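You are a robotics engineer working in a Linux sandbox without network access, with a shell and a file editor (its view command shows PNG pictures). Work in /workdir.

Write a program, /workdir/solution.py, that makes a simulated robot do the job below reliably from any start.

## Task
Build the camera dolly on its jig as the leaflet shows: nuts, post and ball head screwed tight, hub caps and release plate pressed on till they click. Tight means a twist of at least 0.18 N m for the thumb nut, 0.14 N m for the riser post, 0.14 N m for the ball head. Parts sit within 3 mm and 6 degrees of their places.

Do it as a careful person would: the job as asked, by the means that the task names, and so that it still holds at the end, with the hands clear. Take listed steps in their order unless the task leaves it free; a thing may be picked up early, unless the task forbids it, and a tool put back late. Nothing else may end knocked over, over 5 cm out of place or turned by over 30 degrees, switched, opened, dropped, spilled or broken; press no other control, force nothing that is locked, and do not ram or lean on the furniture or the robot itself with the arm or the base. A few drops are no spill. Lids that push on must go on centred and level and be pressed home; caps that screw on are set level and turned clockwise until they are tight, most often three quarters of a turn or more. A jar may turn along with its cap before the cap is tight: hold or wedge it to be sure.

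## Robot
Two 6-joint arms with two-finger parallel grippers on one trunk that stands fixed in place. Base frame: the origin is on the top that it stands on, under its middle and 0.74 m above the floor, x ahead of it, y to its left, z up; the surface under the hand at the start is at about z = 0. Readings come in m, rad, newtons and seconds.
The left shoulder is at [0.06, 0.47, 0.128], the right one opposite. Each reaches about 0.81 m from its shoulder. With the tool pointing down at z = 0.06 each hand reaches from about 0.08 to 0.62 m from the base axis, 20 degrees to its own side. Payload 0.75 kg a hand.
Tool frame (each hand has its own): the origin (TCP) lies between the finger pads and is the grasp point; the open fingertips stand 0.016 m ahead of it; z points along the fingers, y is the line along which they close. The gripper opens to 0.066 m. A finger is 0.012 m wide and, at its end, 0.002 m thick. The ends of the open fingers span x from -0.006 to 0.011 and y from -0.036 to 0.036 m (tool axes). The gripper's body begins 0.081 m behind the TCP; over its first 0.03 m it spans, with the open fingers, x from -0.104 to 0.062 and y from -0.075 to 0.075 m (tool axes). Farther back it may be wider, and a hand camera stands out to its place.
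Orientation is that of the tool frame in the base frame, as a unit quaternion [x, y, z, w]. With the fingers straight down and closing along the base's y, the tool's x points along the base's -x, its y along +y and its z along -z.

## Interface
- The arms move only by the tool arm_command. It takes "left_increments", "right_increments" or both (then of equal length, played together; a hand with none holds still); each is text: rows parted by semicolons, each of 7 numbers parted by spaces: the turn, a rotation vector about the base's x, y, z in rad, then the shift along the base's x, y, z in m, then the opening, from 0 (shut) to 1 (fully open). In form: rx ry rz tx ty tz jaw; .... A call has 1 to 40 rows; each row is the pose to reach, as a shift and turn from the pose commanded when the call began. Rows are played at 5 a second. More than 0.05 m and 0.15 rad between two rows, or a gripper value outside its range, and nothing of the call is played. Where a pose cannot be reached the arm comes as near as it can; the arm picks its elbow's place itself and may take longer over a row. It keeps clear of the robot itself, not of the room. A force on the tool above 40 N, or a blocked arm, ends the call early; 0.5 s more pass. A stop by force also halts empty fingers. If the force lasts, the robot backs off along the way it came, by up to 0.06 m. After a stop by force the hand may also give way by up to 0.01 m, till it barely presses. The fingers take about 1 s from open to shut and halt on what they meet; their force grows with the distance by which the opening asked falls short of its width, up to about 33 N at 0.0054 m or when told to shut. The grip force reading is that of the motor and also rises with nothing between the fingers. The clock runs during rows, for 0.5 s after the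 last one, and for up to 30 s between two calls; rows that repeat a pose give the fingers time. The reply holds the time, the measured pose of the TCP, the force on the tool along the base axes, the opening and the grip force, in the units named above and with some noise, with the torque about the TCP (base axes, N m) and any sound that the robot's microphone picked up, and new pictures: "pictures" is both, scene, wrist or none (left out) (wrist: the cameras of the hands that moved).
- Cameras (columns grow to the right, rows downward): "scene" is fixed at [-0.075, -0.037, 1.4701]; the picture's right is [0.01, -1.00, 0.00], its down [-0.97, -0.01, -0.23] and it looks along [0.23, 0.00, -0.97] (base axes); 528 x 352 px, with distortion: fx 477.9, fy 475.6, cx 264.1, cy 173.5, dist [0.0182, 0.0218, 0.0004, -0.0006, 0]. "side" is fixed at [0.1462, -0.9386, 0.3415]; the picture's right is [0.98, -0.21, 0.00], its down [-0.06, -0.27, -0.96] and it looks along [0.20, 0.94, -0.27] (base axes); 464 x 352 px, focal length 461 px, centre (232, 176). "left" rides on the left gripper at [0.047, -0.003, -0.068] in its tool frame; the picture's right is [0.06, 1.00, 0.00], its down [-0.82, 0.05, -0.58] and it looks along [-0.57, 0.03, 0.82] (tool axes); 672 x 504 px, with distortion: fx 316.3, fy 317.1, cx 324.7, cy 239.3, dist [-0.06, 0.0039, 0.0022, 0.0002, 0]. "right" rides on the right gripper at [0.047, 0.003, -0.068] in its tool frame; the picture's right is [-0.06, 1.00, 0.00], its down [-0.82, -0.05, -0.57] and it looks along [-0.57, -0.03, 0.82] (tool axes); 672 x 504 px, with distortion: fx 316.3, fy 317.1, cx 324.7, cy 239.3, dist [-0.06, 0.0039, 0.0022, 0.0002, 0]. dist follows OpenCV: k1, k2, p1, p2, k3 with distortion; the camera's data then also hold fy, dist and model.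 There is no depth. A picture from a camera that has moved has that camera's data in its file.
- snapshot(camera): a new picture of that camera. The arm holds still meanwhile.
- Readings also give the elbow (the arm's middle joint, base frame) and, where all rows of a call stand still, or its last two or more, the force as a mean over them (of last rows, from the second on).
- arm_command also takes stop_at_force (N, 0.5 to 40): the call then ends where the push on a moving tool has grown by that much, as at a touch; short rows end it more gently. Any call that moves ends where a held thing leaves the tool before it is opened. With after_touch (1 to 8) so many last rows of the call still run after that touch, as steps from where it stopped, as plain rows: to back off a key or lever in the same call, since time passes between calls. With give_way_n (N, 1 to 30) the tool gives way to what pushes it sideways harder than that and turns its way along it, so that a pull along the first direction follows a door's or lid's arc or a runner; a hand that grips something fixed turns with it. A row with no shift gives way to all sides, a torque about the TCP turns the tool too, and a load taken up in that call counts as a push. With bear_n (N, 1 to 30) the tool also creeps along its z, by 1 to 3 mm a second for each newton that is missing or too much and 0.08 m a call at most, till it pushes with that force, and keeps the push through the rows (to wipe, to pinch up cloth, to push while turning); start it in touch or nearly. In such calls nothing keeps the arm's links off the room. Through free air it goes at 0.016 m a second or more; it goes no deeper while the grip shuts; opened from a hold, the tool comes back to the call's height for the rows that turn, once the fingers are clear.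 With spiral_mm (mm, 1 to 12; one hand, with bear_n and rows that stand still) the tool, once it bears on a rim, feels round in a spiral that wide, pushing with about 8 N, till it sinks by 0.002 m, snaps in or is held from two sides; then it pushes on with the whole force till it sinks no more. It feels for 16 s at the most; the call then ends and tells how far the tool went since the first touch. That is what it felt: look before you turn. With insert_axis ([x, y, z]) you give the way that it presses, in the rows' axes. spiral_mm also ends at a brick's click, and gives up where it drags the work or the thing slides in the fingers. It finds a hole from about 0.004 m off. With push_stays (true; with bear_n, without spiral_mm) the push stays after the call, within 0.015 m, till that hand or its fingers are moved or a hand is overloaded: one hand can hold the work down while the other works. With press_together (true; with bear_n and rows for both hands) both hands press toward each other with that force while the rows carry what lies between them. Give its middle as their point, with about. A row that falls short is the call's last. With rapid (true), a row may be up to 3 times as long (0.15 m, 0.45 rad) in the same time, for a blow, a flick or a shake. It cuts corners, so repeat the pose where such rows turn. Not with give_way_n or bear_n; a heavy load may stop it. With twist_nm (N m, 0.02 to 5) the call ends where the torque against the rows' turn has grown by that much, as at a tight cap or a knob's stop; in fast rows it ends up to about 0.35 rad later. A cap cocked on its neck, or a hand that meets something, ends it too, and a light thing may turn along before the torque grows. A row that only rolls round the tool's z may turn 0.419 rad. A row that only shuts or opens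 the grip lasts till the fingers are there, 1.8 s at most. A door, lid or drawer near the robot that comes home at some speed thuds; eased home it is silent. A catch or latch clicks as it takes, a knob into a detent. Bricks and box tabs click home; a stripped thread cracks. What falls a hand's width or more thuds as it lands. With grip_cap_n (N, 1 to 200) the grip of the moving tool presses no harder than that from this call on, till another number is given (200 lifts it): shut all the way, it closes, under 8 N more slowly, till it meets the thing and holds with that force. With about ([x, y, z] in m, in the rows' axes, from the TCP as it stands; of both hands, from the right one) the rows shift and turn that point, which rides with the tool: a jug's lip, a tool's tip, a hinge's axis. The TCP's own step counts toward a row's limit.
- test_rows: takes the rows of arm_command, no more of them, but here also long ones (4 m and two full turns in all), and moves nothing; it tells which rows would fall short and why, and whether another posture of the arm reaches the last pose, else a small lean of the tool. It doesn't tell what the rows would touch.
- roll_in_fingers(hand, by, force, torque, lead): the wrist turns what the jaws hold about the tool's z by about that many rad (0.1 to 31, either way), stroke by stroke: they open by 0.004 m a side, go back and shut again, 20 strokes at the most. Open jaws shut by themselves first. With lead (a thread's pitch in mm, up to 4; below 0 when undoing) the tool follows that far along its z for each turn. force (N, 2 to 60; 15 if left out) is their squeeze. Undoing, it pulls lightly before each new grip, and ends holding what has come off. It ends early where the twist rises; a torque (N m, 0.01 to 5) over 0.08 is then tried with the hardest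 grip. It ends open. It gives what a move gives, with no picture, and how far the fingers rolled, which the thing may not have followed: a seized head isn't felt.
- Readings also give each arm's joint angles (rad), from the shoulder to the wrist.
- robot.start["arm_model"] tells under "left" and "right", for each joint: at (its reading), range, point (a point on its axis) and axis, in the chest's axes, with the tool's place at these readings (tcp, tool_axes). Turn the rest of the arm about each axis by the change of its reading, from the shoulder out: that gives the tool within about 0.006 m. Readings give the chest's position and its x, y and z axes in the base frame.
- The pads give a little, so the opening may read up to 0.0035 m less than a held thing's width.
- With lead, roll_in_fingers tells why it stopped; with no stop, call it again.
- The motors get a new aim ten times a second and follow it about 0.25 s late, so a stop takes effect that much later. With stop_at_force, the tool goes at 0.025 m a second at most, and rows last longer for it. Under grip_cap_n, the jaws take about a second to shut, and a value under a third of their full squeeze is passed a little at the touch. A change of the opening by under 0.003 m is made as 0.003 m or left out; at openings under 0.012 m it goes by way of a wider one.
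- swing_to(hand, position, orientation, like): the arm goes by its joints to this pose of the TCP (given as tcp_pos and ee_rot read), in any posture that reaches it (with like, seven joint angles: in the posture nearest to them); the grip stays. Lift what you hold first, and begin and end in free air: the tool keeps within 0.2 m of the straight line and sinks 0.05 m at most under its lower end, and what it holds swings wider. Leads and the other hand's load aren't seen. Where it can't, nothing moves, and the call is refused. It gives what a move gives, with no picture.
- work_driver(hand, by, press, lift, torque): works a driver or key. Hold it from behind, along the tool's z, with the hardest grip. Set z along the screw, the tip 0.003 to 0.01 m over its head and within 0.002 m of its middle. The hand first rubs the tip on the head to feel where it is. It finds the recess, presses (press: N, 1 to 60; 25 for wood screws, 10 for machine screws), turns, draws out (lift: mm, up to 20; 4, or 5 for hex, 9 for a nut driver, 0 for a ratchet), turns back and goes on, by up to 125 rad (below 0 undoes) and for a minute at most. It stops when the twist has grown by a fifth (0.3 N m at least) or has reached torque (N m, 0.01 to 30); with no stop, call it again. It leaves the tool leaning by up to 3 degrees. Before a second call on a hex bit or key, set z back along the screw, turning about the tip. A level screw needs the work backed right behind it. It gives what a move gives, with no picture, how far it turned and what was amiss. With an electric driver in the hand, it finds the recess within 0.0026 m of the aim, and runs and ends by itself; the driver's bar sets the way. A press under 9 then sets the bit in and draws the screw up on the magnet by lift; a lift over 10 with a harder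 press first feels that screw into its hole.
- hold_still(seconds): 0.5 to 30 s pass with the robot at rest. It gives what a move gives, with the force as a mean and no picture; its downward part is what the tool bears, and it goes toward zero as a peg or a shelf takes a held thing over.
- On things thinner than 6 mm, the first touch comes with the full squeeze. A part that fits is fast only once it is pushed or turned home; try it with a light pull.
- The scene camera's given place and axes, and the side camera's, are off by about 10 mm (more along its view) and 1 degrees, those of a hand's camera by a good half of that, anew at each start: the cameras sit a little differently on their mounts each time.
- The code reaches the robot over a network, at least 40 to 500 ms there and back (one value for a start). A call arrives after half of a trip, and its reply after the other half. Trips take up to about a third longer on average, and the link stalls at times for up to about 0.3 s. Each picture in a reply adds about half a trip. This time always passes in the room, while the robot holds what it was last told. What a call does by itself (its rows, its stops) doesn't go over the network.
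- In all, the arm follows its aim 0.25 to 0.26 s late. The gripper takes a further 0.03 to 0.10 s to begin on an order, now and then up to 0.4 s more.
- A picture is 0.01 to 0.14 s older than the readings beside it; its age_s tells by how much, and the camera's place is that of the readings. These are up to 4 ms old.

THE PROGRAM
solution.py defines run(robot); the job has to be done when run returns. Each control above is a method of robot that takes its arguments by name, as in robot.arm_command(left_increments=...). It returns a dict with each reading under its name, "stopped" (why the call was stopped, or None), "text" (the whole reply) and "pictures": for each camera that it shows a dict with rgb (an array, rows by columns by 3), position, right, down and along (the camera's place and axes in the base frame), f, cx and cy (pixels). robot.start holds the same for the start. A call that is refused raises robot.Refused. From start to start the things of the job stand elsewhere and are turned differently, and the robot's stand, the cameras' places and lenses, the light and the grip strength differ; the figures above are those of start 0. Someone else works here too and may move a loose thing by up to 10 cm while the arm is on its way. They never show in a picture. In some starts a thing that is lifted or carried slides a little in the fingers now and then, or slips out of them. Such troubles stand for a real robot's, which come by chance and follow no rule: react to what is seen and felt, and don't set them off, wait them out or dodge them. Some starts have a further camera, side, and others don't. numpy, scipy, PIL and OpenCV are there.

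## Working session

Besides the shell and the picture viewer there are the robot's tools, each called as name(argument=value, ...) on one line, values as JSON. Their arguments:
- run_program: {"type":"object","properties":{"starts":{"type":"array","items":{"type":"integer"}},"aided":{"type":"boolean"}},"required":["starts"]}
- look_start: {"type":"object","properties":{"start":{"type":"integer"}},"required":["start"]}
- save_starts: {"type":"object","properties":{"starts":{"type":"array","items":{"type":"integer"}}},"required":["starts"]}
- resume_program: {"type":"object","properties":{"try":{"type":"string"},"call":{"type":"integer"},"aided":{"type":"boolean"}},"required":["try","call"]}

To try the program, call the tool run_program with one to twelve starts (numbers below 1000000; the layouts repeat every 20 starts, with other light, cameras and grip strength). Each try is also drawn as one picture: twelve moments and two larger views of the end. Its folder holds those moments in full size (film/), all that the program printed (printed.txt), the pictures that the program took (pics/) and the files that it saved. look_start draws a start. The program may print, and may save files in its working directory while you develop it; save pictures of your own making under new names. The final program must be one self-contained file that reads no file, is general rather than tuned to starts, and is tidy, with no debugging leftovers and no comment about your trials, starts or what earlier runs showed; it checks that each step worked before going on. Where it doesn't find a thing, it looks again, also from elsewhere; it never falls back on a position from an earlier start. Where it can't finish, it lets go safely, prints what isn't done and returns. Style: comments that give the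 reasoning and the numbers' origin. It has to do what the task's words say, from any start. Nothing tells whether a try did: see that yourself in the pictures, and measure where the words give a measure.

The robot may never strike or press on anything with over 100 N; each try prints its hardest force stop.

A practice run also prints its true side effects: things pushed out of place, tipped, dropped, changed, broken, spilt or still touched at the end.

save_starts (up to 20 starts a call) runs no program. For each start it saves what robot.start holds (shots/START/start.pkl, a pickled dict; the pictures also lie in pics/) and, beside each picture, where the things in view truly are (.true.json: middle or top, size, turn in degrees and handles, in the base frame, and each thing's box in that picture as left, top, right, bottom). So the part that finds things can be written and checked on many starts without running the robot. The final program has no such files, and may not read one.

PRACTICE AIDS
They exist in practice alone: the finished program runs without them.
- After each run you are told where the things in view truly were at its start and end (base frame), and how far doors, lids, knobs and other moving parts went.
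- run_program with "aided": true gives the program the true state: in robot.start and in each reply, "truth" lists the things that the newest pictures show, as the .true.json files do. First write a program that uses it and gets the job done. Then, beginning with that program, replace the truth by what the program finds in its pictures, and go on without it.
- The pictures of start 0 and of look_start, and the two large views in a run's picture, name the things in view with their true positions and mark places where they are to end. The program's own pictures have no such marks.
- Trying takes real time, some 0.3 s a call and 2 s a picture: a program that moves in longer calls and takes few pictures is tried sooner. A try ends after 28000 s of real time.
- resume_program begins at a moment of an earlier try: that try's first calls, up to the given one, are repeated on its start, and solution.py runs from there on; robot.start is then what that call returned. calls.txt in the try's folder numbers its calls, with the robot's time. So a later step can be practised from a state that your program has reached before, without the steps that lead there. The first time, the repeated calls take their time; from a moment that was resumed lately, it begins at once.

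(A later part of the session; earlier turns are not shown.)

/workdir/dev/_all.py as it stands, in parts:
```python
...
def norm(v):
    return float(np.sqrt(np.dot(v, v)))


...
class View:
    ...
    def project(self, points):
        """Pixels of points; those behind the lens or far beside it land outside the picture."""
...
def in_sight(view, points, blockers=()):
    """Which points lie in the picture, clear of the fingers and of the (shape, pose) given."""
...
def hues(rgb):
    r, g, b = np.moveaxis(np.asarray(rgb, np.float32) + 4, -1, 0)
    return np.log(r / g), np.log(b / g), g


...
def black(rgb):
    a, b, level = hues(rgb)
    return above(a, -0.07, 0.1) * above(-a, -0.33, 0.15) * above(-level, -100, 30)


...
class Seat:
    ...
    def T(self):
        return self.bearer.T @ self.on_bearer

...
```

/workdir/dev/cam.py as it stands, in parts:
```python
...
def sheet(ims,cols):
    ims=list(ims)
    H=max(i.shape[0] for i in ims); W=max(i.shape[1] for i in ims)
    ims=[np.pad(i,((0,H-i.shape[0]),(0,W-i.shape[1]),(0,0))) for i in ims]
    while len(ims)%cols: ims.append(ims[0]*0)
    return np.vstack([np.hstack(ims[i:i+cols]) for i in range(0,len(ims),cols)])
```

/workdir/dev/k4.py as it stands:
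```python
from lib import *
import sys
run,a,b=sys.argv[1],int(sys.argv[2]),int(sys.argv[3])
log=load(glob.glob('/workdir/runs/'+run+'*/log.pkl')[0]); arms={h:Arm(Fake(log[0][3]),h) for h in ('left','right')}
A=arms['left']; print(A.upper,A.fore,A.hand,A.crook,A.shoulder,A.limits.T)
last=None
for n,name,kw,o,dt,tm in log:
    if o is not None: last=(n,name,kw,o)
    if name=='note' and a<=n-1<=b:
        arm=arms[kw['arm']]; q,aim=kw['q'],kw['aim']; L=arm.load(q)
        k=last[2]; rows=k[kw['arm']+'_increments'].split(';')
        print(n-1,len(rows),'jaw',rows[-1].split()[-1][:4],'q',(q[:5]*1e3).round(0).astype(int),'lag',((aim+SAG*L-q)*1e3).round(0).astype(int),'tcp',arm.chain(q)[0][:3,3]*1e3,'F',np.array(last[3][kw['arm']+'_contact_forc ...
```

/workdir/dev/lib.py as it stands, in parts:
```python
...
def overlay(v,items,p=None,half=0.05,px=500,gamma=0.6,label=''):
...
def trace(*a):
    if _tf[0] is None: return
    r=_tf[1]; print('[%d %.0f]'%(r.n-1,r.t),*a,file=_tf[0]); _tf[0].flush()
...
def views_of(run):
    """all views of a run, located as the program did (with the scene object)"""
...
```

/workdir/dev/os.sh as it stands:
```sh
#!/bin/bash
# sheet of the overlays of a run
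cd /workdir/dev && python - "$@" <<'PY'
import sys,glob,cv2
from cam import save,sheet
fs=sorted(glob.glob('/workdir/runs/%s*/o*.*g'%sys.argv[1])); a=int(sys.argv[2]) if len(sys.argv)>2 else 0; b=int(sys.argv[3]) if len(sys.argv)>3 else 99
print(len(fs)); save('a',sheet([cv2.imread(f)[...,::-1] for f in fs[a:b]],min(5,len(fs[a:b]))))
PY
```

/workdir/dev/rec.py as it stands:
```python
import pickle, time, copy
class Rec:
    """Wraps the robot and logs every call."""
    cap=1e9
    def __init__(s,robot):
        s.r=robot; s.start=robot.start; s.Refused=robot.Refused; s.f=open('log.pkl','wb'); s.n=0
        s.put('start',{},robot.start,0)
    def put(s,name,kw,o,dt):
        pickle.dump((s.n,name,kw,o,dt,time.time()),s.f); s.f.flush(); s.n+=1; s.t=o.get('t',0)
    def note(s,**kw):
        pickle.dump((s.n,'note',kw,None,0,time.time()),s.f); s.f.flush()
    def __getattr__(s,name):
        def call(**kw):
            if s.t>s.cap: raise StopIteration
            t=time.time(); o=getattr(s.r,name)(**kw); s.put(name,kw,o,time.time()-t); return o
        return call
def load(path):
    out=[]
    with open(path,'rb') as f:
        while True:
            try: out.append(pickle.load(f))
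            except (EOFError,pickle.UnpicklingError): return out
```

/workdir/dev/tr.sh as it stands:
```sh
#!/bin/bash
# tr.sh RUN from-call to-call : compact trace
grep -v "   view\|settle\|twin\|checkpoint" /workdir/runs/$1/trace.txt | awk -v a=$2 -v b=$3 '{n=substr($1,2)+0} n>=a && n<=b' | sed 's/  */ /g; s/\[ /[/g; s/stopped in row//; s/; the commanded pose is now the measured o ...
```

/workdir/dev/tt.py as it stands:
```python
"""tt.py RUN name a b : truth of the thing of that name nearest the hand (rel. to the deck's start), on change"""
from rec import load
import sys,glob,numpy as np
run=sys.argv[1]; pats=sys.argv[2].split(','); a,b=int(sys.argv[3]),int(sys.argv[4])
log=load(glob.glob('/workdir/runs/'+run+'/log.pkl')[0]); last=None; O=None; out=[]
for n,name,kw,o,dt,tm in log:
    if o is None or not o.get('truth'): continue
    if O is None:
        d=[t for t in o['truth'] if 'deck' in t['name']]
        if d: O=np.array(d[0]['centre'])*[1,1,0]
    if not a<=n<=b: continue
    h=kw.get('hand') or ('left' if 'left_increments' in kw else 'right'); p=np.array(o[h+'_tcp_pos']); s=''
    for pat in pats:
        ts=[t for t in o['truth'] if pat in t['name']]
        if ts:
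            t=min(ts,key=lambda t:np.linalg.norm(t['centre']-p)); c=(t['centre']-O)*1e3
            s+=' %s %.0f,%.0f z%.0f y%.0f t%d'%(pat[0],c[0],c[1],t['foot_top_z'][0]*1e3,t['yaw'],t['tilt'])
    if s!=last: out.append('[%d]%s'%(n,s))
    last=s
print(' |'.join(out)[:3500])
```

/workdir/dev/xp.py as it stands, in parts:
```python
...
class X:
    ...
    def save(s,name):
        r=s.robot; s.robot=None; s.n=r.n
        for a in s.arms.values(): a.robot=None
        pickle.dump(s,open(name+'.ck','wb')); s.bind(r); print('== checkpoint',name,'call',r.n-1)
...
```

```bash
cd /workdir; cat > dev/sc.py <<'E'
import sys,re,glob
for r in sys.argv[1:]:
    out='';t0=None
    for l in open('/workdir/runs/%s/trace.txt'%r):
        w=l.split()
        if len(w)<3: continue
        if w[2]=='plan': kind=w[3]+' '+w[4]; k0=1
        if w[2]=='stroke':
            if k0: out+='\n %s %s:'%(w[0],kind); k0=0
            out+=' %.1f(%s%s)'%(float(w[5])-float(w[3]),w[7][1:] if w[7][0]=='0' else w[7],'S' if w[10]=='True' else ''); t0=None
        if w[2]=='tighten':
            if t0 is None: t0=float(w[3]); out+=' T'
            out+=' %.0f:%.0f'%((float(w[3])-t0)*100,float(w[7])*100)
        if w[2]=='TROUBLE' and not k0: out+=' !'+' '.join(w[-4:]); k0=1
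    print(r,out)
E
python dev/sc.py $(ls runs | grep "015\|016")
```

```text
015_start0 
 [90 thumb nut: 5.4(.02) 5.9(.05) 5.9(.04) 5.9(.05) 5.9(.04) 5.9(.04) 3.5(.04) T 0:17 2:18 3:24 5:27 6:28 7:26 8:33 !nut is not home
 [142 thumb nut: 0.1(.05) T 0:21 1:22 3:23 4:21 5:24 6:24 8:27 8:29 !nut is not home
 [164 thumb nut: 0.2(.08) T 0:23 2:23 3:22 4:17 6:21 8:18 9:23 10:22 12:15 !nut is not home
 [187 thumb nut: 0.6(.08) T 0:31 !nut is not home
 [205 thumb nut: 0.1(.03) T 0:33 !nut is not home
 [220 thumb nut: 0.1(.11) T 0:44 !nut is not home
015_start18 
 [64 thumb nut: 5.5(.03) 5.9(.05) 5.9(.04) !came off its stud
 [92 thumb nut: 2.9(.04) 5.9(.01) 5.9(.05) 5.9(.05) 1.8(.00) T 0:6 4:7 9:4 14:4 18:4 24:5 28:2 33:0 38:5 42:3 48:5 52:4 57:6 62:3 67:5 72:4 77:1 81:3 87:1 92:7 96:2 101:2 106:4 111:5 115:3 120:5 125:4 130:7 135:6 139:1 143:5 148:7 153:6 157:10 160:11 164:12 167:12 170:17 172:19 174:19 176:16 178:25 179:21 180:23 182:24 183:19 185:24 186:28 !nut is not home
 [175 thumb nut: 0.1(.14) T 0:16 3:27 4:22 5:14 8:25 10:27 11:26 11:27 12:29 !nut is not home
 [200 thumb nut: 0.3(.06) T 0:30 !nut is not home
 [216 thumb nut: 0.3(-0.00) T 0:13 3:15 5:10 9:14 12:22 13:27 14:26 15:27 16:29 !nut is not home
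 [241 thumb nut: 0.1(.06) T 0:9 3:11 5:21 8:4 11:12 14:8 17:19 18:20 19:15 21:29 !nut is not home
015_start6 
 [58 thumb nut: 5.4(.01) 5.9(.02) 5.9(.01) 5.9(.01) 5.9(.02) 5.9(.07) 3.5(-0.05) T 0:33 !nut is not home
 [125 thumb nut: 2.4(.12) 1.6(-0.02) T 0:-47 4:-42 10:-40 14:-35 17:-6 22:8 27:7 32:4 37:9 42:12 46:12 51:14 55:39 56:44 !nut is not home
 [159 thumb nut: 0.3(.00) T 0:23 2:23 4:21 6:16 9:17 12:16 16:1 20:22 22:15 !only 0.20 N m
 [183 thumb nut: 0.1(-0.04) T 0:36 !nut is not home
 [200 thumb nut: 0.1(.01) T 0:19 2:26 4:28 5:28 6:28 7:28 8:29 9:27 10:33 !nut is not home
016_start0 
 [38 thumb nut: 5.4(.04) 5.9(.04) 5.9(.00) 5.9(.02) 5.9(-0.01) 5.9(.01) 4.0(.07S) T 0:20 0:19 2:18 4:22 5:17 6:19 7:17 9:4 11:6 13:13
016_start1 
 [39 riser post: 5.3(.02) 5.9(.03) 5.9(.01) 1.7(.06S) T 0:9 1:16 2:19 2:23
 [86 ball head: 5.4(.01) !gripped on its stud
 [102 ball head: 3.1(.05) 4.7(-0.00) 4.7(.01) 4.7(.01) 4.7(.01) 4.7(.01) !gripped on its stud
016_start10 
 [34 thumb nut: 5.5(-0.01) 5.9(.04) 5.9(.06) 5.9(.02) 5.9(.01) 5.9(-0.04) 4.4(.08S) T 0:3 2:7 4:9 6:5 8:9 10:8 11:8 13:9 15:6 16:10 18:11 20:12 21:14 22:11 24:23 25:16 27:21 28:17 29:10 31:14 32:16 1.2(.02) 0.2(.05S) T 0:17 1:24 2:22 3:21 4:25 6:26 7:27 7:27 8:30
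016_start11 
 [34 riser post: 5.5(.04) 5.9(.01) 5.9(.05) 1.6(.06S) T 0:5 1:9 2:26 !is to be seen
016_start14 
 [52 thumb nut: 5.4(.00) 5.9(.00) 5.9(.04) 5.9(.04) 5.9(.06) 5.9(.02) 5.9(.01) 3.4(.07S) T 0:8 1:8 4:12 5:7 6:12 8:15 8:15 10:14 11:22 12:15 13:10 15:19 16:18 17:16 19:18
016_start15 
 [33 riser post: 5.3(.03) 5.9(.05) 5.9(.01) 1.8(.14S) T 0:-5 1:17 2:13 4:14 5:11 6:19 7:14 8:15 9:18 10:20
 [97 ball head: 5.4(.07) 4.7(.04) 4.7(.07) 3.8(-0.08S) T 0:11 1:7 2:18 3:17 4:19 6:23
016_start17 
 [34 riser post: 5.4(.03) 5.9(-0.00) 5.9(.05) 2.9(.00S) T 0:20 1:22 1:25
 [77 ball head: 5.4(.05) 4.7(.04) 4.7(.07) !gripped on its stud
 [109 ball head: 3.1(.05) 0.5(.02S) T 0:6 1:9 2:15 4:13 4:18 6:15 7:15 8:17 9:17 10:18 12:17 !head is not home
016_start18 
 [121 thumb nut: 2.9(.02) 5.9(.02) 5.9(.02) 5.9(.06) 5.9(.00) 5.9(.09) 5.9(.05) 0.9(.07S) T 0:19 1:18 2:25 3:30
016_start2 
 [51 thumb nut: 5.4(.03) 5.9(.04) 5.9(.03) 5.9(.07) 5.9(.04) 5.9(.06) 3.3(.07S) T 0:7 2:6 4:7 5:6 7:12 8:9 10:13 11:10 13:12 14:13 16:9 17:16 18:17 20:18 20:14 22:14 24:17 25:9 26:9 27:17 1.8(.02S) !gripped on its stud
016_start22 
 [52 riser post: 5.4(.04) 5.9(.04) 5.9(.02) 2.0(-0.04S) T 0:3 1:5 2:7 2:20 4:27
 [95 ball head: 5.4(.05) !gripped on its stud
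 [111 ball head: 3.1(.03) 4.7(.03) 4.7(.04) 0.6(-0.05S) T 0:19 2:1 3:15 4:16 5:17 6:19 7:26
016_start3 
 [34 thumb nut: 5.2(.06) 5.9(.04) 5.9(.05) 5.9(.01) 5.9(.05) 5.9(.01) 3.5(-0.03S) T 0:15 1:22 2:28
016_start7 
 [35 riser post: 5.3(.06) 5.9(.02) 5.9(.07) 1.9(.10S) T 0:16 0:12 2:14 3:25
```

```bash
cd /workdir; ls runs/016_start15 | grep -v "^o[0-9]\|ck$"; cat runs/016_start15/printed.txt; cd dev; python - <<'E'
from rec import load
log=load('/workdir/runs/016_start15/log.pkl')
o=[o for n,name,kw,o,dt,tm in log if o][-1]
print([t for t in o['truth'] if any(k in t['name'] for k in('post','head','plate'))])
print([(n,o['stopped']) for n,name,kw,o,dt,tm in log if o and o.get('stopped')])
t=[o['text'] for n,name,kw,o,dt,tm in log if o and n==60][0]; print(t[t.find('left joints'):][:900])
E
```

```text
calls.txt
film
film.png
log.pkl
pics
printed.txt
solution.py
trace.txt
release plate: a straight move is out of reach
mounted 3 t 490 calls 168 cpu 89
[{'name': 'riser post', 'centre': [0.315, 0.025, 0.067], 'size': [0.025, 0.025, 0.044], 'yaw': -6.0, 'tilt': 0, 'foot_top_z': [0.045, 0.089]}, {'name': 'ball head', 'centre': [0.315, 0.025, 0.11], 'size': [0.048, 0.044, 0.057], 'yaw': -178.0, 'tilt': 0, 'foot_top_z': [0.081, 0.138]}, {'name': 'release plate', 'centre': [0.315, 0.025, 0.142], 'size': [0.04, 0.034, 0.014], 'yaw': -178.0, 'tilt': 0, 'foot_top_z': [0.134, 0.149]}]
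[(49, 'stopped in row 7 (left hand): the torque grew by the amount asked; the commanded pose is now the measured one'), (115, 'stopped in row 34 (left hand): the torque grew by the amount asked; the commanded pose is now the measured one')]
left joints allow a turn about the tool's z of: [5.76, -0.175]
chest position: [0.0001, -0.0002, 0.1277]
chest axes: [[1.0, 0.0, 0.0], [0.0, 1.0, 0.0], [0.0, 0.0, 1.0]]
```

```bash
cd /workdir; dev/tr.sh 016_start1 20 140 130 | grep -v "deck\| grip \|stroke\|tighten" | awk '/plan ball/{p=1} p' | head -70; cd dev; python tt.py 016_start1 head,post 80 140
```

```text
[64 224] plan ball head 1 10.9 right pick 3.5 slack 5.0 tilt 48 [57.22 -396.01 29.17] [-42.0 115.0 11.0]
[67 241] track ball head 0.53 0.53 [0.49 -0.3 0.13 -6.09 28.34 27.45] tilt 78.9
[70 246] grabbed w 47.3 of 46.7 [-0.92 -1.15 1.06 -8.7 -1.93 7.2] [0.1 -0.7 0.1]
[72 256] track ball head 0.71 0.71 [-0.01 0.02 -0.45 1.32 -5.03 -3.47] tilt 0.5
[73 258] down [-0.36 0.86 0.54 2.17 -2.15 2.53] [-1.5 -1.9 5.2]
[75 262] track ball head 0.69 0.69 [-0.32 0.87 0.09 2.77 -4.64 3.04] tilt 0.3
[75 262] plan ball head 0 0.6 left pick 0.0 slack 5.0 tilt 0 [-42.45 115.79 39.34] None
[77 273] track ball head 0.82 0.82 [-0.1 -0.19 -0.02 -1.97 5.92 -2.37] tilt 0.1
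[80 278] grabbed w 43.3 of 43.4 [1.59 0.61 0.93 -4.64 -3.45 -6.01] [2.1 -0.5 -0.5]
[82 287] track ball head 0.75 0.75 [0.17 -0.54 -2.04 -24.84 -6.24 -2.35] tilt 1.0
[82 287] track riser post 0.62 0.62 [0.3 -0.0 0.01 -0.1 0.01 0.68] tilt 2.4
[83 290] pushed [-0.3 -0.98 7.01] [1.03 7.01 7.96] [6.3 -11.3 5.1]
[90 309] regrip friction -0.02 [0.57 -0.9 -1.74 3.7 3.37 -2.35] [5.1 -11.1 1.8] bend 0.75
[91 311] w 48.0 [-0.37 0.45 -1.97] [-2.0 3.2 0.3] 0.0
[92 312] regrip friction -0.02 [0.36 0.42 -1.2 7.39 2.19 -4.55] [3.4 -4.5 0.9] bend 0.75
[93 314] w 48.4 [-0.31 1.35 -1.72] [-2.6 3.3 -2.4] 0.01
[94 316] regrip friction -0.02 [0.07 1.09 -1.46 10.48 3.84 -4.43] [-0.4 -0.6 -0.3] bend 0.75
[95 317] w 48.0 [-0.33 0.74 -1.13] [1.3 -3.2 2.8] 0.04
[97 321] TROUBLE the ball head cannot be gripped on its stud
[97 321] plan ball head 0 -2.4 left pick 0.0 slack 5.0 tilt 2 [0.84 -1.18 116.27] None
[98 325] track ball head 0.68 0.68 [-0.66 1.37 -1.84 14.91 15.58 -9.18] tilt 3.6
[100 330] grabbed w 43.3 of 43.4 [0.79 -0.87 1.7 0.55 1.02 -3.26] [-4.2 6.6 0.8]
[106 344] regrip friction 0.01 [-0.92 0.24 -1.86 5.66 1.62 3.62] [6.6 -11.3 3.0] bend 0.77
[107 346] w 44.7 [-2.07 -0.5 -2.41] [1.2 -2.8 0.3] -0.01
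[112 362] regrip friction -0.01 [0.5 -0.72 -0.09 2.95 0.54 1.29] [5.9 -10.8 2.3] bend 0.75
[113 364] w 47.5 [1.28 -0.27 -1.03] [-3.7 4.4 -2.8] -0.04
[118 380] regrip friction -0.03 [0.32 -0.35 -1.03 0.73 -4.47 1.17] [6.0 -10.5 1.9] bend 0.77
[119 381] w 44.9 [0.14 -0.05 -0.93] [-1.6 2.2 -0.9] -0.01
[124 398] regrip friction 0.01 [-0.17 0.25 -1.51 -1.88 -1.79 -3.39] [5.3 -11.1 2.4] bend 0.78
[125 399] w 42.0 [0.84 0.58 -3.23] [3.8 -5.7 1.4] -0.0
[127 402] regrip friction 0.01 [-0.2 1.23 -1.59 -2.65 -2.48 -3.62] [0.7 -1.3 -3.0] bend 0.79
[128 404] w 48.0 [-0.06 1.61 -1.1] [-0.1 1.2 -1.1] 0.02
[129 405] regrip friction 0.01 [0.23 1.62 -0.73 -3.03 -3.25 -4.75] [0.4 -2.0 -0.4] bend 0.79
[130 407] w 45.1 [0.3 1.63 -0.52] [0.7 -1.2 -0.5] 0.01
[135 422] regrip friction 0.01 [-0.85 -0.73 -0.72 -0.35 -1.33 2.77] [-0.1 0.1 1.8] bend 0.77
[136 424] w 47.5 [-0.88 -0.22 1.45] [-2.2 3.4 -2.0] -0.0
[80] h -41,116 z11 y135 t0 p 0,0 z45 y24 t0 |[81] h -42,117 z37 y135 t0 p 0,0 z45 y24 t0 |[82] h 0,-4 z100 y-102 t2 p 0,0 z45 y24 t0 |[83] h 1,-2 z88 y-102 t2 p 0,0 z45 y24 t0 |[85] h 1,0 z87 y-15 t4 p 0,0 z45 y24 t0 |[86] h 1,-1 z87 y-49 t4 p 0,0 z45 y24 t0 |[87] h 0,0 z86 y-49 t0 p 0,0 z45 y24 t0 |[91] h 0,-1 z86 y-50 t1 p 0,-1 z45 y24 t1 |[92] h 0,0 z86 y-50 t0 p 0,0 z45 y24 t0 |[93] h 0,-1 z86 y-49 t0 p 0,0 z45 y24 t0 |[94] h 0,0 z86 y-49 t0 p 0,0 z45 y24 t0 |[95] h 1,-1 z86 y-50 t1 p 0,-1 z45 y24 t1 |[96] h 0,0 z86 y-50 t0 p 0,0 z45 y24 t0 |[100] h 0,0 z88 y-50 t0 p 0,0 z45 y24 t0 |[101] h 0,0 z89 y-50 t0 p 0,0 z45 y24 t0 |[102] h 4,-5 z86 y132 t6 p 0,0 z45 y24 t0 |[103] h 76,-126 z4 y104 t82 p 0,0 z45 y24 t0
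```

```bash
cd /workdir; for r in 1 22; do dev/tr.sh 016_start$r 0 50 140 | grep -v "deck\| grip \|stroke\|tighten\|regrip\| w \|spot [watnh]\|spot rel" | grep -v "hub cap\|thumb" | head -16; (cd dev; python tt.py 016_start$r post 0 36); done; dev/tr.sh 016_start7 60 200 140 | grep -v "deck\|stroke\|tighten\|regrip\| w " | awk '/plan ball/{p=1} p' | head -50; (cd dev; python tt.py 016_start7 head 0 200)
```

```text
[16 70] spot riser post 0.7 [-41.09 279.42 23.32] [-1.0 0.06 -0.04] 1
[16 70] spot riser post 0.42 [-271.5 -19.15 12.4] [-1.0 -0.0 0.0] 0
[16 70] spot riser post 0.38 [246.96 234.15 13.1] [-1.0 0.01 0.03] 0
[16 70] spot ball head 0.53 [57.22 -396.01 29.17] [-0.02 0.98 0.2] 1
[16 70] plan riser post 1 9.2 left pick 2.7 slack 5.0 tilt 47 [-41.09 279.42 23.32] [0.0 105.0 11.0]
[18 106] track riser post 0.01 0.01 [1.92 -0.07 -0.82 19.85 -35.68 42.65] tilt 90.0
[18 106] TROUBLE a riser post is not where it was
[20 115] spot riser post 0.6 [34.0 274.21 23.42] [1.0 0.04 0.0] 1
[20 115] plan riser post 1 8.3 left pick 1.7 slack 5.0 tilt 45 [34.0 274.21 23.42] [0.0 105.0 11.0]
[21 122] track riser post 0.57 0.57 [-0.25 0.66 -0.04 34.43 13.95 -9.63] tilt 89.9
[25 134] track riser post 0.71 0.71 [1.15 0.31 0.04 13.23 -21.25 -0.7] tilt 1.5
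[26 136] down [0.71 0.72 0.06 0.92 -3.55 7.34] [-1.4 -1.4 3.0]
[28 140] track riser post 0.39 0.39 [-0.95 0.92 0.48 20.51 -17.76 -56.17] tilt 1.6
[28 140] TROUBLE a riser post is not where it was
[30 147] spot riser post 0.58 [0.5 105.87 33.08] [0.03 0.02 1.0] 1
[30 147] plan riser post 0 -2.4 left pick 0.0 slack 5.0 tilt 2 [0.5 105.87 33.08] None
[0] p -41,279 z11 y-79 t90 |[17] p -28,279 z11 y-71 t90 |[18] p 34,274 z6 y-68 t90 |[23] p 34,275 z5 y-68 t90 |[24] p 33,275 z32 y-68 t90 |[25] p 0,102 z57 y-122 t0 |[26] p 0,106 z11 y-122 t1 |[27] p 0,106 z11 y-122 t0 |[33] p 1,106 z11 y-122 t1 |[34] p 2,106 z37 y-122 t2 |[35] p 1,0 z68 y15 t2 |[36] p 1,0 z52 y15 t0
[16 71] spot riser post 0.66 [97.54 365.66 23.34] [-1.0 -0.06 -0.0] 1
[16 71] spot ball head 0.6 [159.01 -219.9 26.19] [-0.0 0.95 0.31] 1
[16 71] plan riser post 1 8.5 left pick 1.9 slack 5.0 tilt 45 [97.54 365.66 23.34] [-118.0 55.0 11.0]
[17 103] track riser post 0.56 0.56 [0.27 0.29 0.05 11.92 20.81 -6.71] tilt 90.2
[25 126] track riser post 0.8 0.8 [-0.33 -0.49 -0.51 -12.5 -1.09 3.52] tilt 1.1
[26 129] down [-0.13 0.39 -0.24 -3.87 -0.34 2.2] [-0.2 -0.9 1.8]
[28 132] track riser post 0.68 0.68 [-0.45 0.28 -0.03 0.44 0.18 38.32] tilt 0.0
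[28 132] plan riser post 0 -2.4 right pick 0.0 slack 5.0 tilt 0 [-118.45 55.27 32.97] None
[31 147] track riser post 0.0 0.0 [1.96 1.15 0.32 -7.99 -33.5 -10.27] tilt 2.0
[31 147] TROUBLE a riser post is not where it was
[34 159] spot riser post 0.5 [-71.49 97.41 23.39] [1.0 0.03 0.0] 1
[34 159] plan riser post 1 5.5 left pick 1.8 slack 5.0 tilt 45 [-71.49 97.41 23.39] [-118.0 55.0 11.0]
[35 164] track riser post 0.57 0.57 [0.44 -0.05 -0.57 -25.16 -5.46 7.63] tilt 89.5
[40 177] track riser post 0.65 0.65 [0.19 -0.28 0.04 -19.1 2.93 -5.48] tilt 1.4
[41 179] down [-0.74 -0.62 0.34 -7.78 -1.76 -2.7] [1.3 -0.3 3.6]
[43 183] track riser post 0.43 0.43 [-0.34 0.16 0.01 -2.27 0.76 -56.2] tilt 0.1
[0] p 98,365 z11 y59 t90 |[22] p 97,366 z11 y157 t90 |[23] p 98,366 z38 y-177 t90 |[24] p -18,134 z89 y-133 t36 |[25] p -117,55 z57 y168 t1 |[26] p -118,55 z11 y168 t0 |[30] p -68,95 z6 y130 t84 |[31] p -71,97 z7 y124 t90
[60 203] plan ball head 1 11.8 right pick 4.7 slack 5.0 tilt 48 [152.98 -342.0 32.68] [-42.0 -115.0 11.0]
[63 219] track ball head 0.3 0.3 [1.72 1.34 -1.21 -21.83 10.28 -32.36] tilt 88.9
[63 219] TROUBLE a ball head is not where it was
[65 227] spot ball head 0.53 [155.62 -341.97 32.61] [0.0 -1.0 -0.0] 1
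[65 227] plan ball head 1 11.9 right pick 3.3 slack 5.0 tilt 45 [155.62 -341.97 32.61] [-42.0 115.0 11.0]
[67 240] track ball head 0.49 0.53 [-0.33 0.43 -5.77 493.64 -1513.14 41.09] tilt 86.8
[67 240] plan ball head 1 12.5 right pick 4.4 slack 5.0 tilt 57 [155.18 -341.54 28.46] [-42.0 -115.0 11.0]
[68 249] track ball head 0.49 0.5 [2.31 -1.6 3.18 480.63 -1456.23 54.82] tilt 86.6
[68 249] plan ball head 1 11.2 right pick 4.0 slack 5.0 tilt 45 [156.35 -343.51 31.72] [-42.0 -115.0 11.0]
[69 255] track ball head 0.33 0.33 [-1.8 0.59 -2.25 -26.75 -8.13 27.09] tilt 85.0
[69 255] TROUBLE a ball head is not where it was
[71 262] spot ball head 0.54 [155.56 -341.96 32.59] [0.0 1.0 -0.0] 1
[71 262] plan ball head 1 11.9 right pick 3.3 slack 5.0 tilt 45 [155.56 -341.96 32.59] [-42.0 115.0 11.0]
[73 275] track ball head 0.5 0.53 [-0.58 0.51 -5.86 478.31 -1508.15 41.17] tilt 87.0
[73 275] plan ball head 1 12.5 right pick 4.4 slack 5.0 tilt 57 [154.99 -341.41 28.25] [-42.0 -115.0 11.0]
[74 284] track ball head 0.5 0.5 [-0.56 -0.33 0.1 -4.01 7.08 7.06] tilt 86.9
[76 289] TROUBLE the fingers closed to 9 mm on a ball head
[78 296] TROUBLE the ball head in the fingers cannot be made out
[80 301] TROUBLE the ball head in the fingers cannot be made out
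[82 305] TROUBLE the ball head in the fingers cannot be made out
[84 310] Traceback (most recent call last):
[0] h 155,-342 z0 y18 t89 |[75] h 159,-337 z-1 y64 t98 |[76] h 135,-340 z0 y94 t92 |[77] h 135,-340 z0 y95 t92 |[78] h -14,-331 z40 y-3 t75 |[79] h -14,-331 z40 y-2 t76 |[80] h -14,-331 z40 y-3 t75 |[82] h -13,-331 z40 y-3 t75
```

```bash
cd /workdir/dev; cat > c2.py <<'E'
from lib import *
s,V=views_of('016_start7')
ims=[]
for n in (63,64,65,67,68,74):
    if n not in V: continue
    ims.append(overlay(V[n],[],[0.155,-0.342,0.02],0.05,500,0.5,str(n)))
save('a',sheet(ims,3))
E
python c2.py; python k4.py 016_start22 27 31 | cut -c1-200; python - <<'E'
from rec import load
log=load('/workdir/runs/016_start7/log.pkl')
print([t for t in log[0][3]['truth'] if 'head' in t['name'] or 'deck' in t['name']])
E
```

```text
0.3059268703464931 0.29994227778024224 0.199710840967635 0.19587891014606357 [0.06 0.47 0.13] [[-3.05 -1.82  0.03 -3.05 -1.83 -3.05]
 [ 3.05  1.22  3.11  3.05  2.20  3.05]]
27 4 jaw 0.52 q [ 1469   426  1868 -1059   862] lag [ 0  0  0  1 -3  3] tcp [237.47  34.31  36.40] F [ 0  1 -1]
28 7 jaw 0.52 q [1545  337 1887 -988  948] lag [  3 -19   8   2   6  -1] tcp [206.61  41.97  67.39] F [ 0 -6 -3]
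29 16 jaw 0.52 q [ 499  -17 1794   -7 1368] lag [ -6 -20  -9   9   7  -8] tcp [365.63 304.90 167.68] F [ 0  0 -4]
30 40 jaw 0.52 q [1211  646 1046   66 1366] lag [ 3 20 16 -3 -5  2] tcp [239.02  42.73  96.70] F [1 2 2]
31 2 jaw 0.52 q [1212  646 1050   65 1362] lag [ 3 20 11 -2 -2  2] tcp [238.71  42.35  95.40] F [0 3 2]
[{'name': 'ball head', 'centre': [0.47, -0.267, 0.028], 'size': [0.048, 0.044, 0.057], 'yaw': 18.0, 'tilt': 89, 'foot_top_z': [0.0, 0.057]}, {'name': 'dolly deck', 'centre': [0.315, 0.075, 0.051], 'size': [0.064, 0.17, 0.036], 'yaw': -90.0, 'tilt': 0, 'foot_top_z': [0.033, 0.069]}]
```

View /workdir/v/a.png

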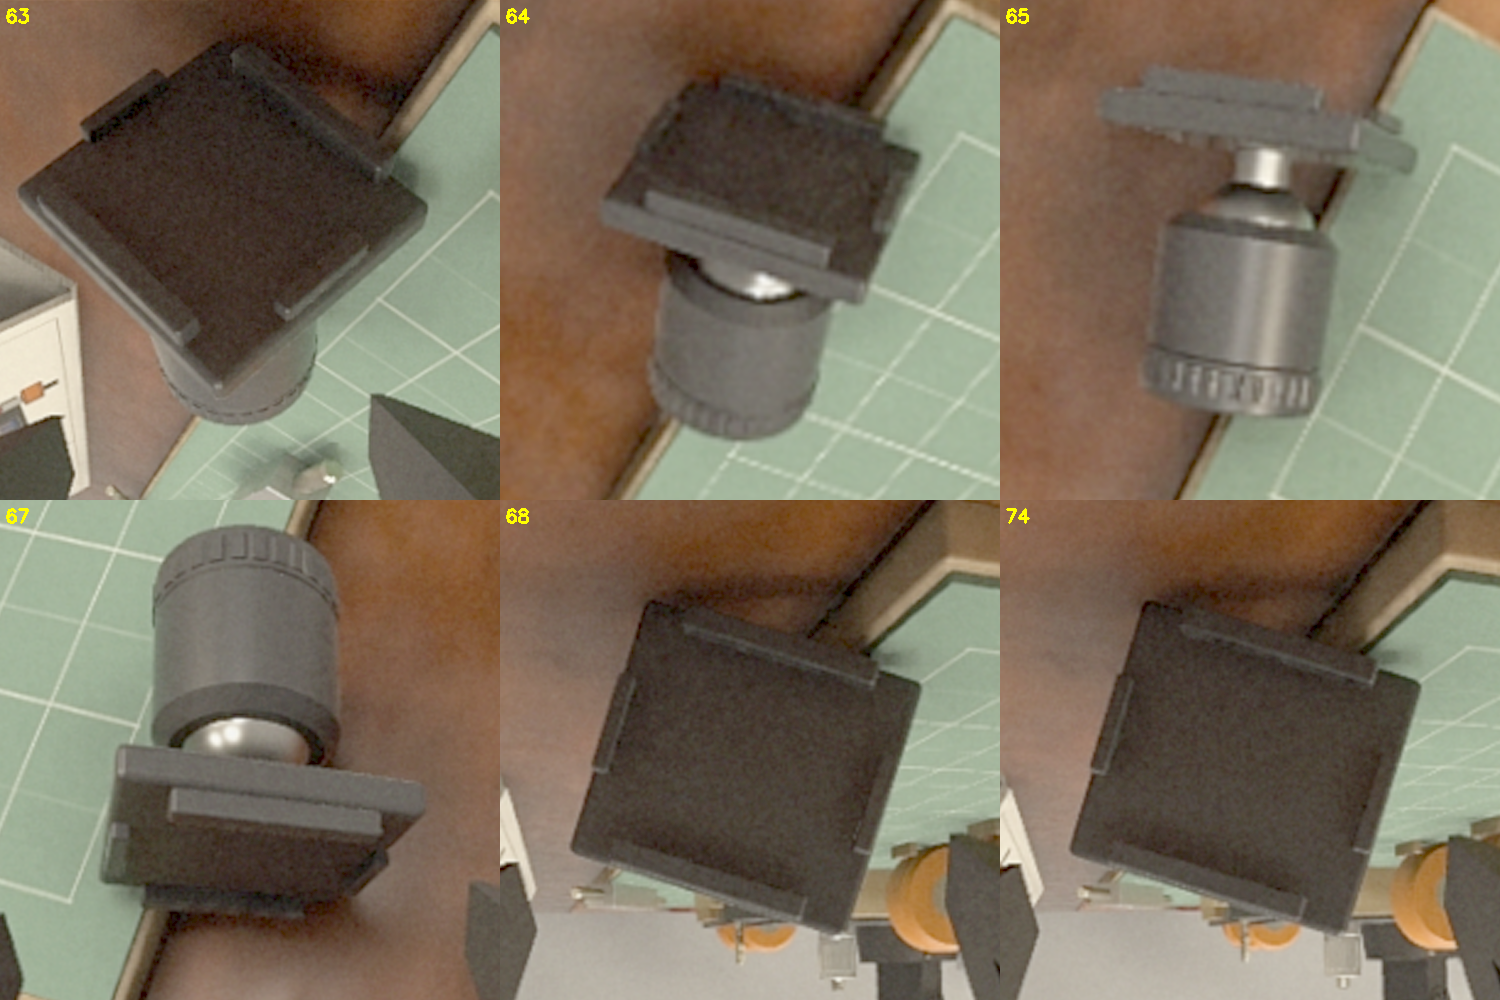

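```bash
cd /workdir; ls runs/016_start7/o*.jpg | wc -l; dev/os.sh 016_start7 8 23
```

```text
15
15
```

View /workdir/v/a.png

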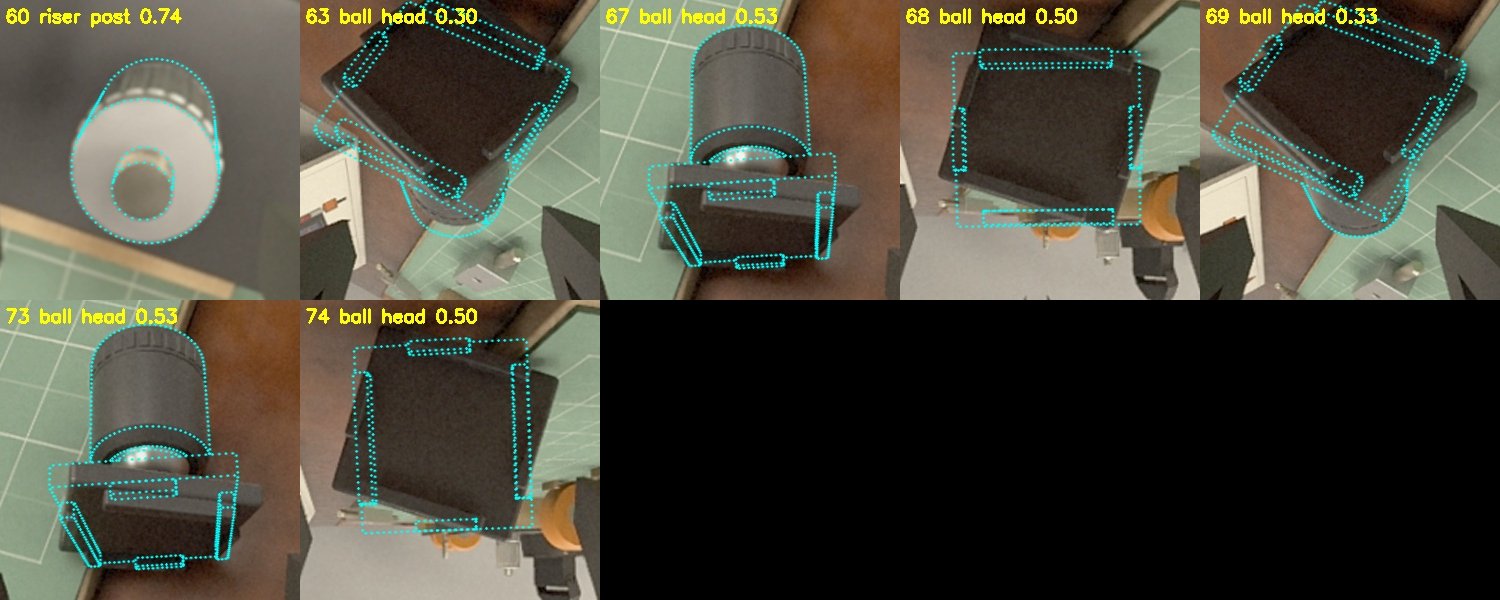

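```bash
cd /workdir/dev; grep "spot" ../runs/016_start11/trace.txt | cut -c1-110 | tail -8; cat > c2.py <<'E'
from lib import *
s,V=views_of('016_start11')
ims=[]; p=np.array([0.087,-0.219,0.03])
for n,v in V.items():
    if not isinstance(n,str) and n<18 and in_sight(v,p[None])[0]:
        ims.append(overlay(v,[],p,0.06,300,0.6,str(n)))
        w=copy.copy(v) if 0 else None
        e=black(v.smooth); rgb=v.rgb; v.rgb=np.uint8(255*np.stack([e]*3,-1)); ims.append(overlay(v,[],p,0.06,300,1,str(n))); v.rgb=rgb
save('a',sheet(ims,6))
E
python c2.py
```

```text
[17 70] spot thumb nut 0.51 [-46.01 482.25   6.49] [-0.99 -0.03  0.14] 0
[17 70] spot thumb nut 0.49 [-45.50 480.19  10.29] [-0.99 -0.04  0.14] 0
[17 70] spot release plate 0.78 [-149.61 -359.55   17.46] [-0.24  0.36  0.90] 1
[17 70] spot axle 0.77 [ 94.88 116.14  18.92] [-0.00  0.00  1.00] 2
[17 70] spot axle 0.67 [ 181.89 -347.33   10.44] [ 0.07 -0.01  1.00] 1
[17 70] spot riser post 0.76 [184.42 306.52  12.34] [-0.99  0.14  0.00] 1
[17 70] spot riser post 0.40 [-278.35  -98.19   12.40] [-1.00  0.00  0.00] 0
[17 70] spot riser post 0.38 [-272.31  -69.24   12.40] [1.00 0.00 0.00] 0
```

View /workdir/v/a.png

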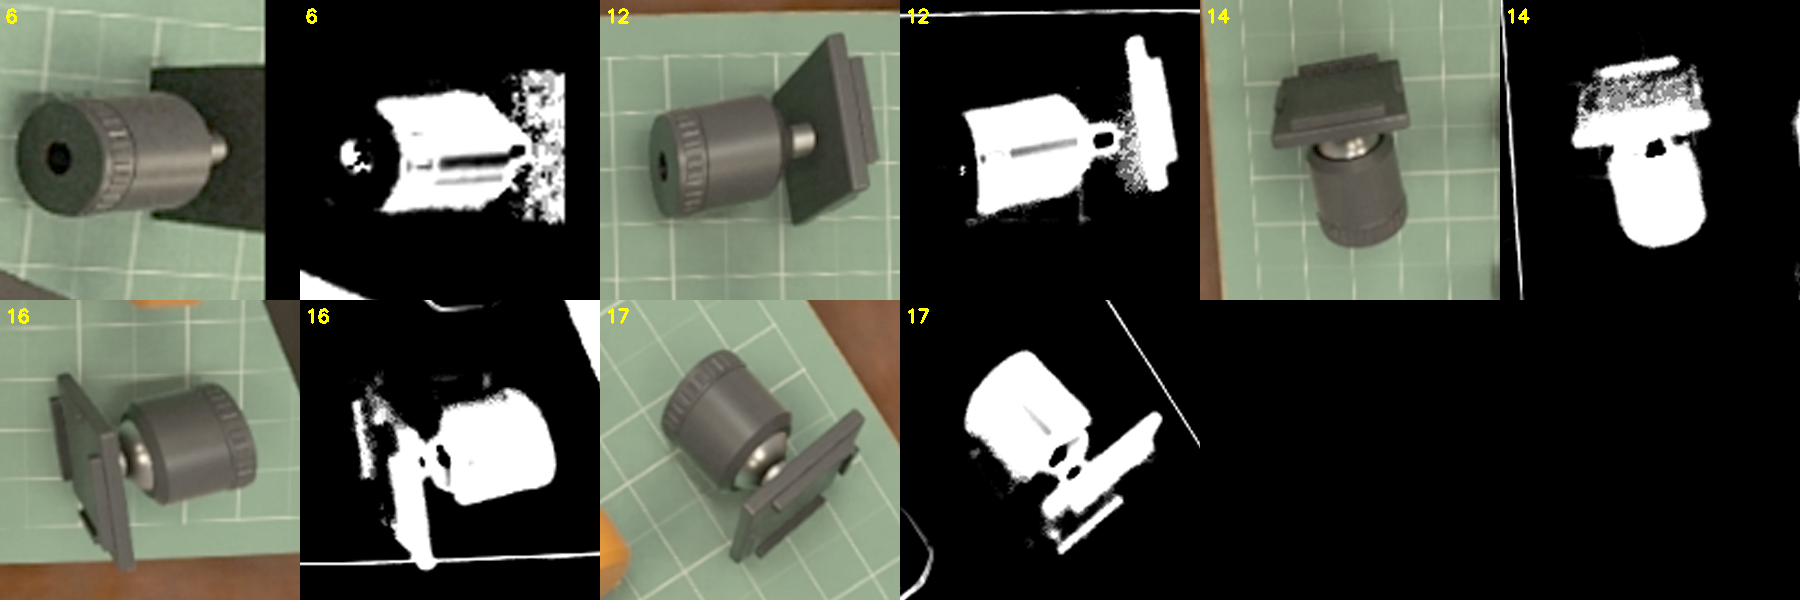

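```bash
cd /workdir/dev; cat > c3.py <<'E'
from lib import *
import sys
# histogram of (a, level) inside the head vs. just outside, over several runs
H={}
for run,T0 in (('016_start11',None),('016_start7',None),('016_start1',None),('016_start22',None),('016_start15',None),('016_start17',None)):
    s,V=views_of(run); log=load('/workdir/runs/'+run+'/log.pkl'); tr=log[0][3]['truth']
    O=np.array([t for t in tr if 'deck' in t['name']][0]['centre'])*[1,1,0]; p=np.array([t for t in tr if 'head' in t['name']][0]['centre'])-O
    views=[v for n,v in V.items() if not isinstance(n,str) and n<18]
    pickle.dump(([(v.rgb,v.T,v.tool,v.width,v.K,v.dist,v.f) for v in views],p),open('/workdir/v/%s.pk'%run,'wb'))
    vs=sorted([v for v in views if in_sight(v,p[None])[0]],key=lambda v:norm(v.T[:3,3]-p))[:4]
    px=[]
    for v in vs:
        c=v.project(p).astype(int); r=int(0.04*v.f/norm(v.T[:3,3]-p)); px.append(v.smooth[max(c[1]-r,0):c[1]+r,max(c[0]-r,0):c[0]+r].reshape(-1,3))
    a,b,l=hues(np.concatenate(px))
    h=np.histogram2d(a,l,[np.arange(-0.4,0.81,0.1),[0,15,22,30,38,46,55,65,80,100,130]])[0]
    print(run); print((h/h.sum()*1000).round().astype(int).T)
E
python c3.py 2>&1 | head -70
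```

```text
016_start11
[[  0   0   0   0   0   0   0   0   0   0   0   0]
 [  0   1   3   1   1   1   0   0   0   0   0   0]
 [  0  15  15  19  11   2   0   0   0   0   0   0]
 [  0   3   9  36  18   2   0   0   0   0   0   0]
 [  0   4  13  19  50   1   0   0   0   0   0   0]
 [  0   5  28  13 111   1   0   0   0   0   0   0]
 [  0   1  26  10 102   1   0   0   0   0   0   0]
 [  0   1  29  10  43   1   0   0   0   0   0   0]
 [  0   4  71   7  19   0   0   0   0   0   0   0]
 [  0  39 241   5   4   0   0   0   0   0   0   0]]
016_start7
[[ 0  0  0  0  0  0  1  2  1  1  3  3]
 [ 0  0  0  0  2 15 12  7  6  6  5  1]
 [ 0  0  0  1 14 22 13  7  6 11 17  3]
 [ 0  0  1  1 27 21  8  5 12 22 26  5]
 [ 0  0  4 13 74 38 11  8 20 71 15  0]
 [ 0  0  5  6 68 19  4  2  7 19  4  0]
 [ 0  0  7  3 48  6  1  1  0  1  0  0]
 [ 0  0 17  3 47  3  1  0  0  0  0  0]
 [ 0  0 45  2 33  0  0  0  0  0  0  0]
 [ 0  7 89  1  7  0  0  0  0  0  0  0]]
016_start1
[[  0   0   0   0   0   0   0   0   0   0   0   0]
 [  0   0   0   0   0   0   0   0   0   0   0   0]
 [  0   0   0   0  64  17   3   2   3   1   0   0]
 [  0   0   0   0   4   1   0   0   1   2   0   0]
 [  0   0   0   0   4   1   0   0   0   2   0   0]
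 [  0   0   0   0   0   0   0   0   0   2   0   0]
 [  0   0   0   0   0   0   0   0   0   1   0   0]
 [  0   0   0   0   0   0   0   0   1  37  80   0]
 [  0   0   0   0   0   0   0   1  12 236 259   0]
 [  0   0   0   0   0   2   5   9  68 175   9   0]]
016_start22
[[  0   0   0   0   0   0   0   0   0   1   4   0]
 [  0   0   0   0   0   0   1   0   1   4   4   1]
 [  0   0   0   1   5   4   3   3   6  16  10   1]
 [  0   0   1   4  43   7   4   4  13  33  11   0]
 [  0   0   1  14 188  13   6   6   9  51  70   2]
 [  0   0   2  13  99  15   7   6   4  15   6   0]
 [  0   0   3   1  87  15   5   2   0   0   0   0]
 [  0   0   5   1  83   7   2   0   0   0   0   0]
 [  0   0   9   2  23   5   0   0   0   0   0   0]
 [  0   2  24   1   7   3   0   0   0   0   0   0]]
016_start15
[[  0   0   0   0   2   6   9   9   7   5   7   5]
 [  0   0   0   0   9  26  23  15   9  10  14  15]
 [  0   0   0   1  26  38  20   9  11  20  44  38]
 [  0   0   0   2  52  23   6   4   9  52  81  11]
 [  0   0   0   0  38   9   2   4   5  46   5   0]
 [  0   0   0   0 108   7   4   1   2   7   0   0]
 [  0   0   0   0  86   5   0   0   0   0   0   0]
 [  0   0   0   0  37   1   0   0   0   0   0   0]
 [  0   0   0   1   9   0   0   0   0   0   0   0]
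 [  0   0   2   0   3   0   0   0   0   0   0   0]]
016_start17
[[  0   0   0   0   0   0   0   0   0   0   0   0]
 [  0   0   0   0   1   0   0   0   0   0   0   0]
 [  0   0   2   1  27   8   0   0   0   0   0   0]
 [  0   4  11   7  59   1   0   0   0   0   0   0]
 [  0   5   9  10  44   1   0   0   0   0   0   0]
 [  0   1  12  11  65   3   0   0   0   0   0   0]
 [  0   0  19  12  45   1   0   0   0   0   0   0]
 [  0   3  42  14  59   1   0   0   0   0   0   0]
 [  0   6 134   8  30   1   0   0   0   0   0   0]
 [  0   9 316  12   6   0   0   0   0   0   0   0]]
```

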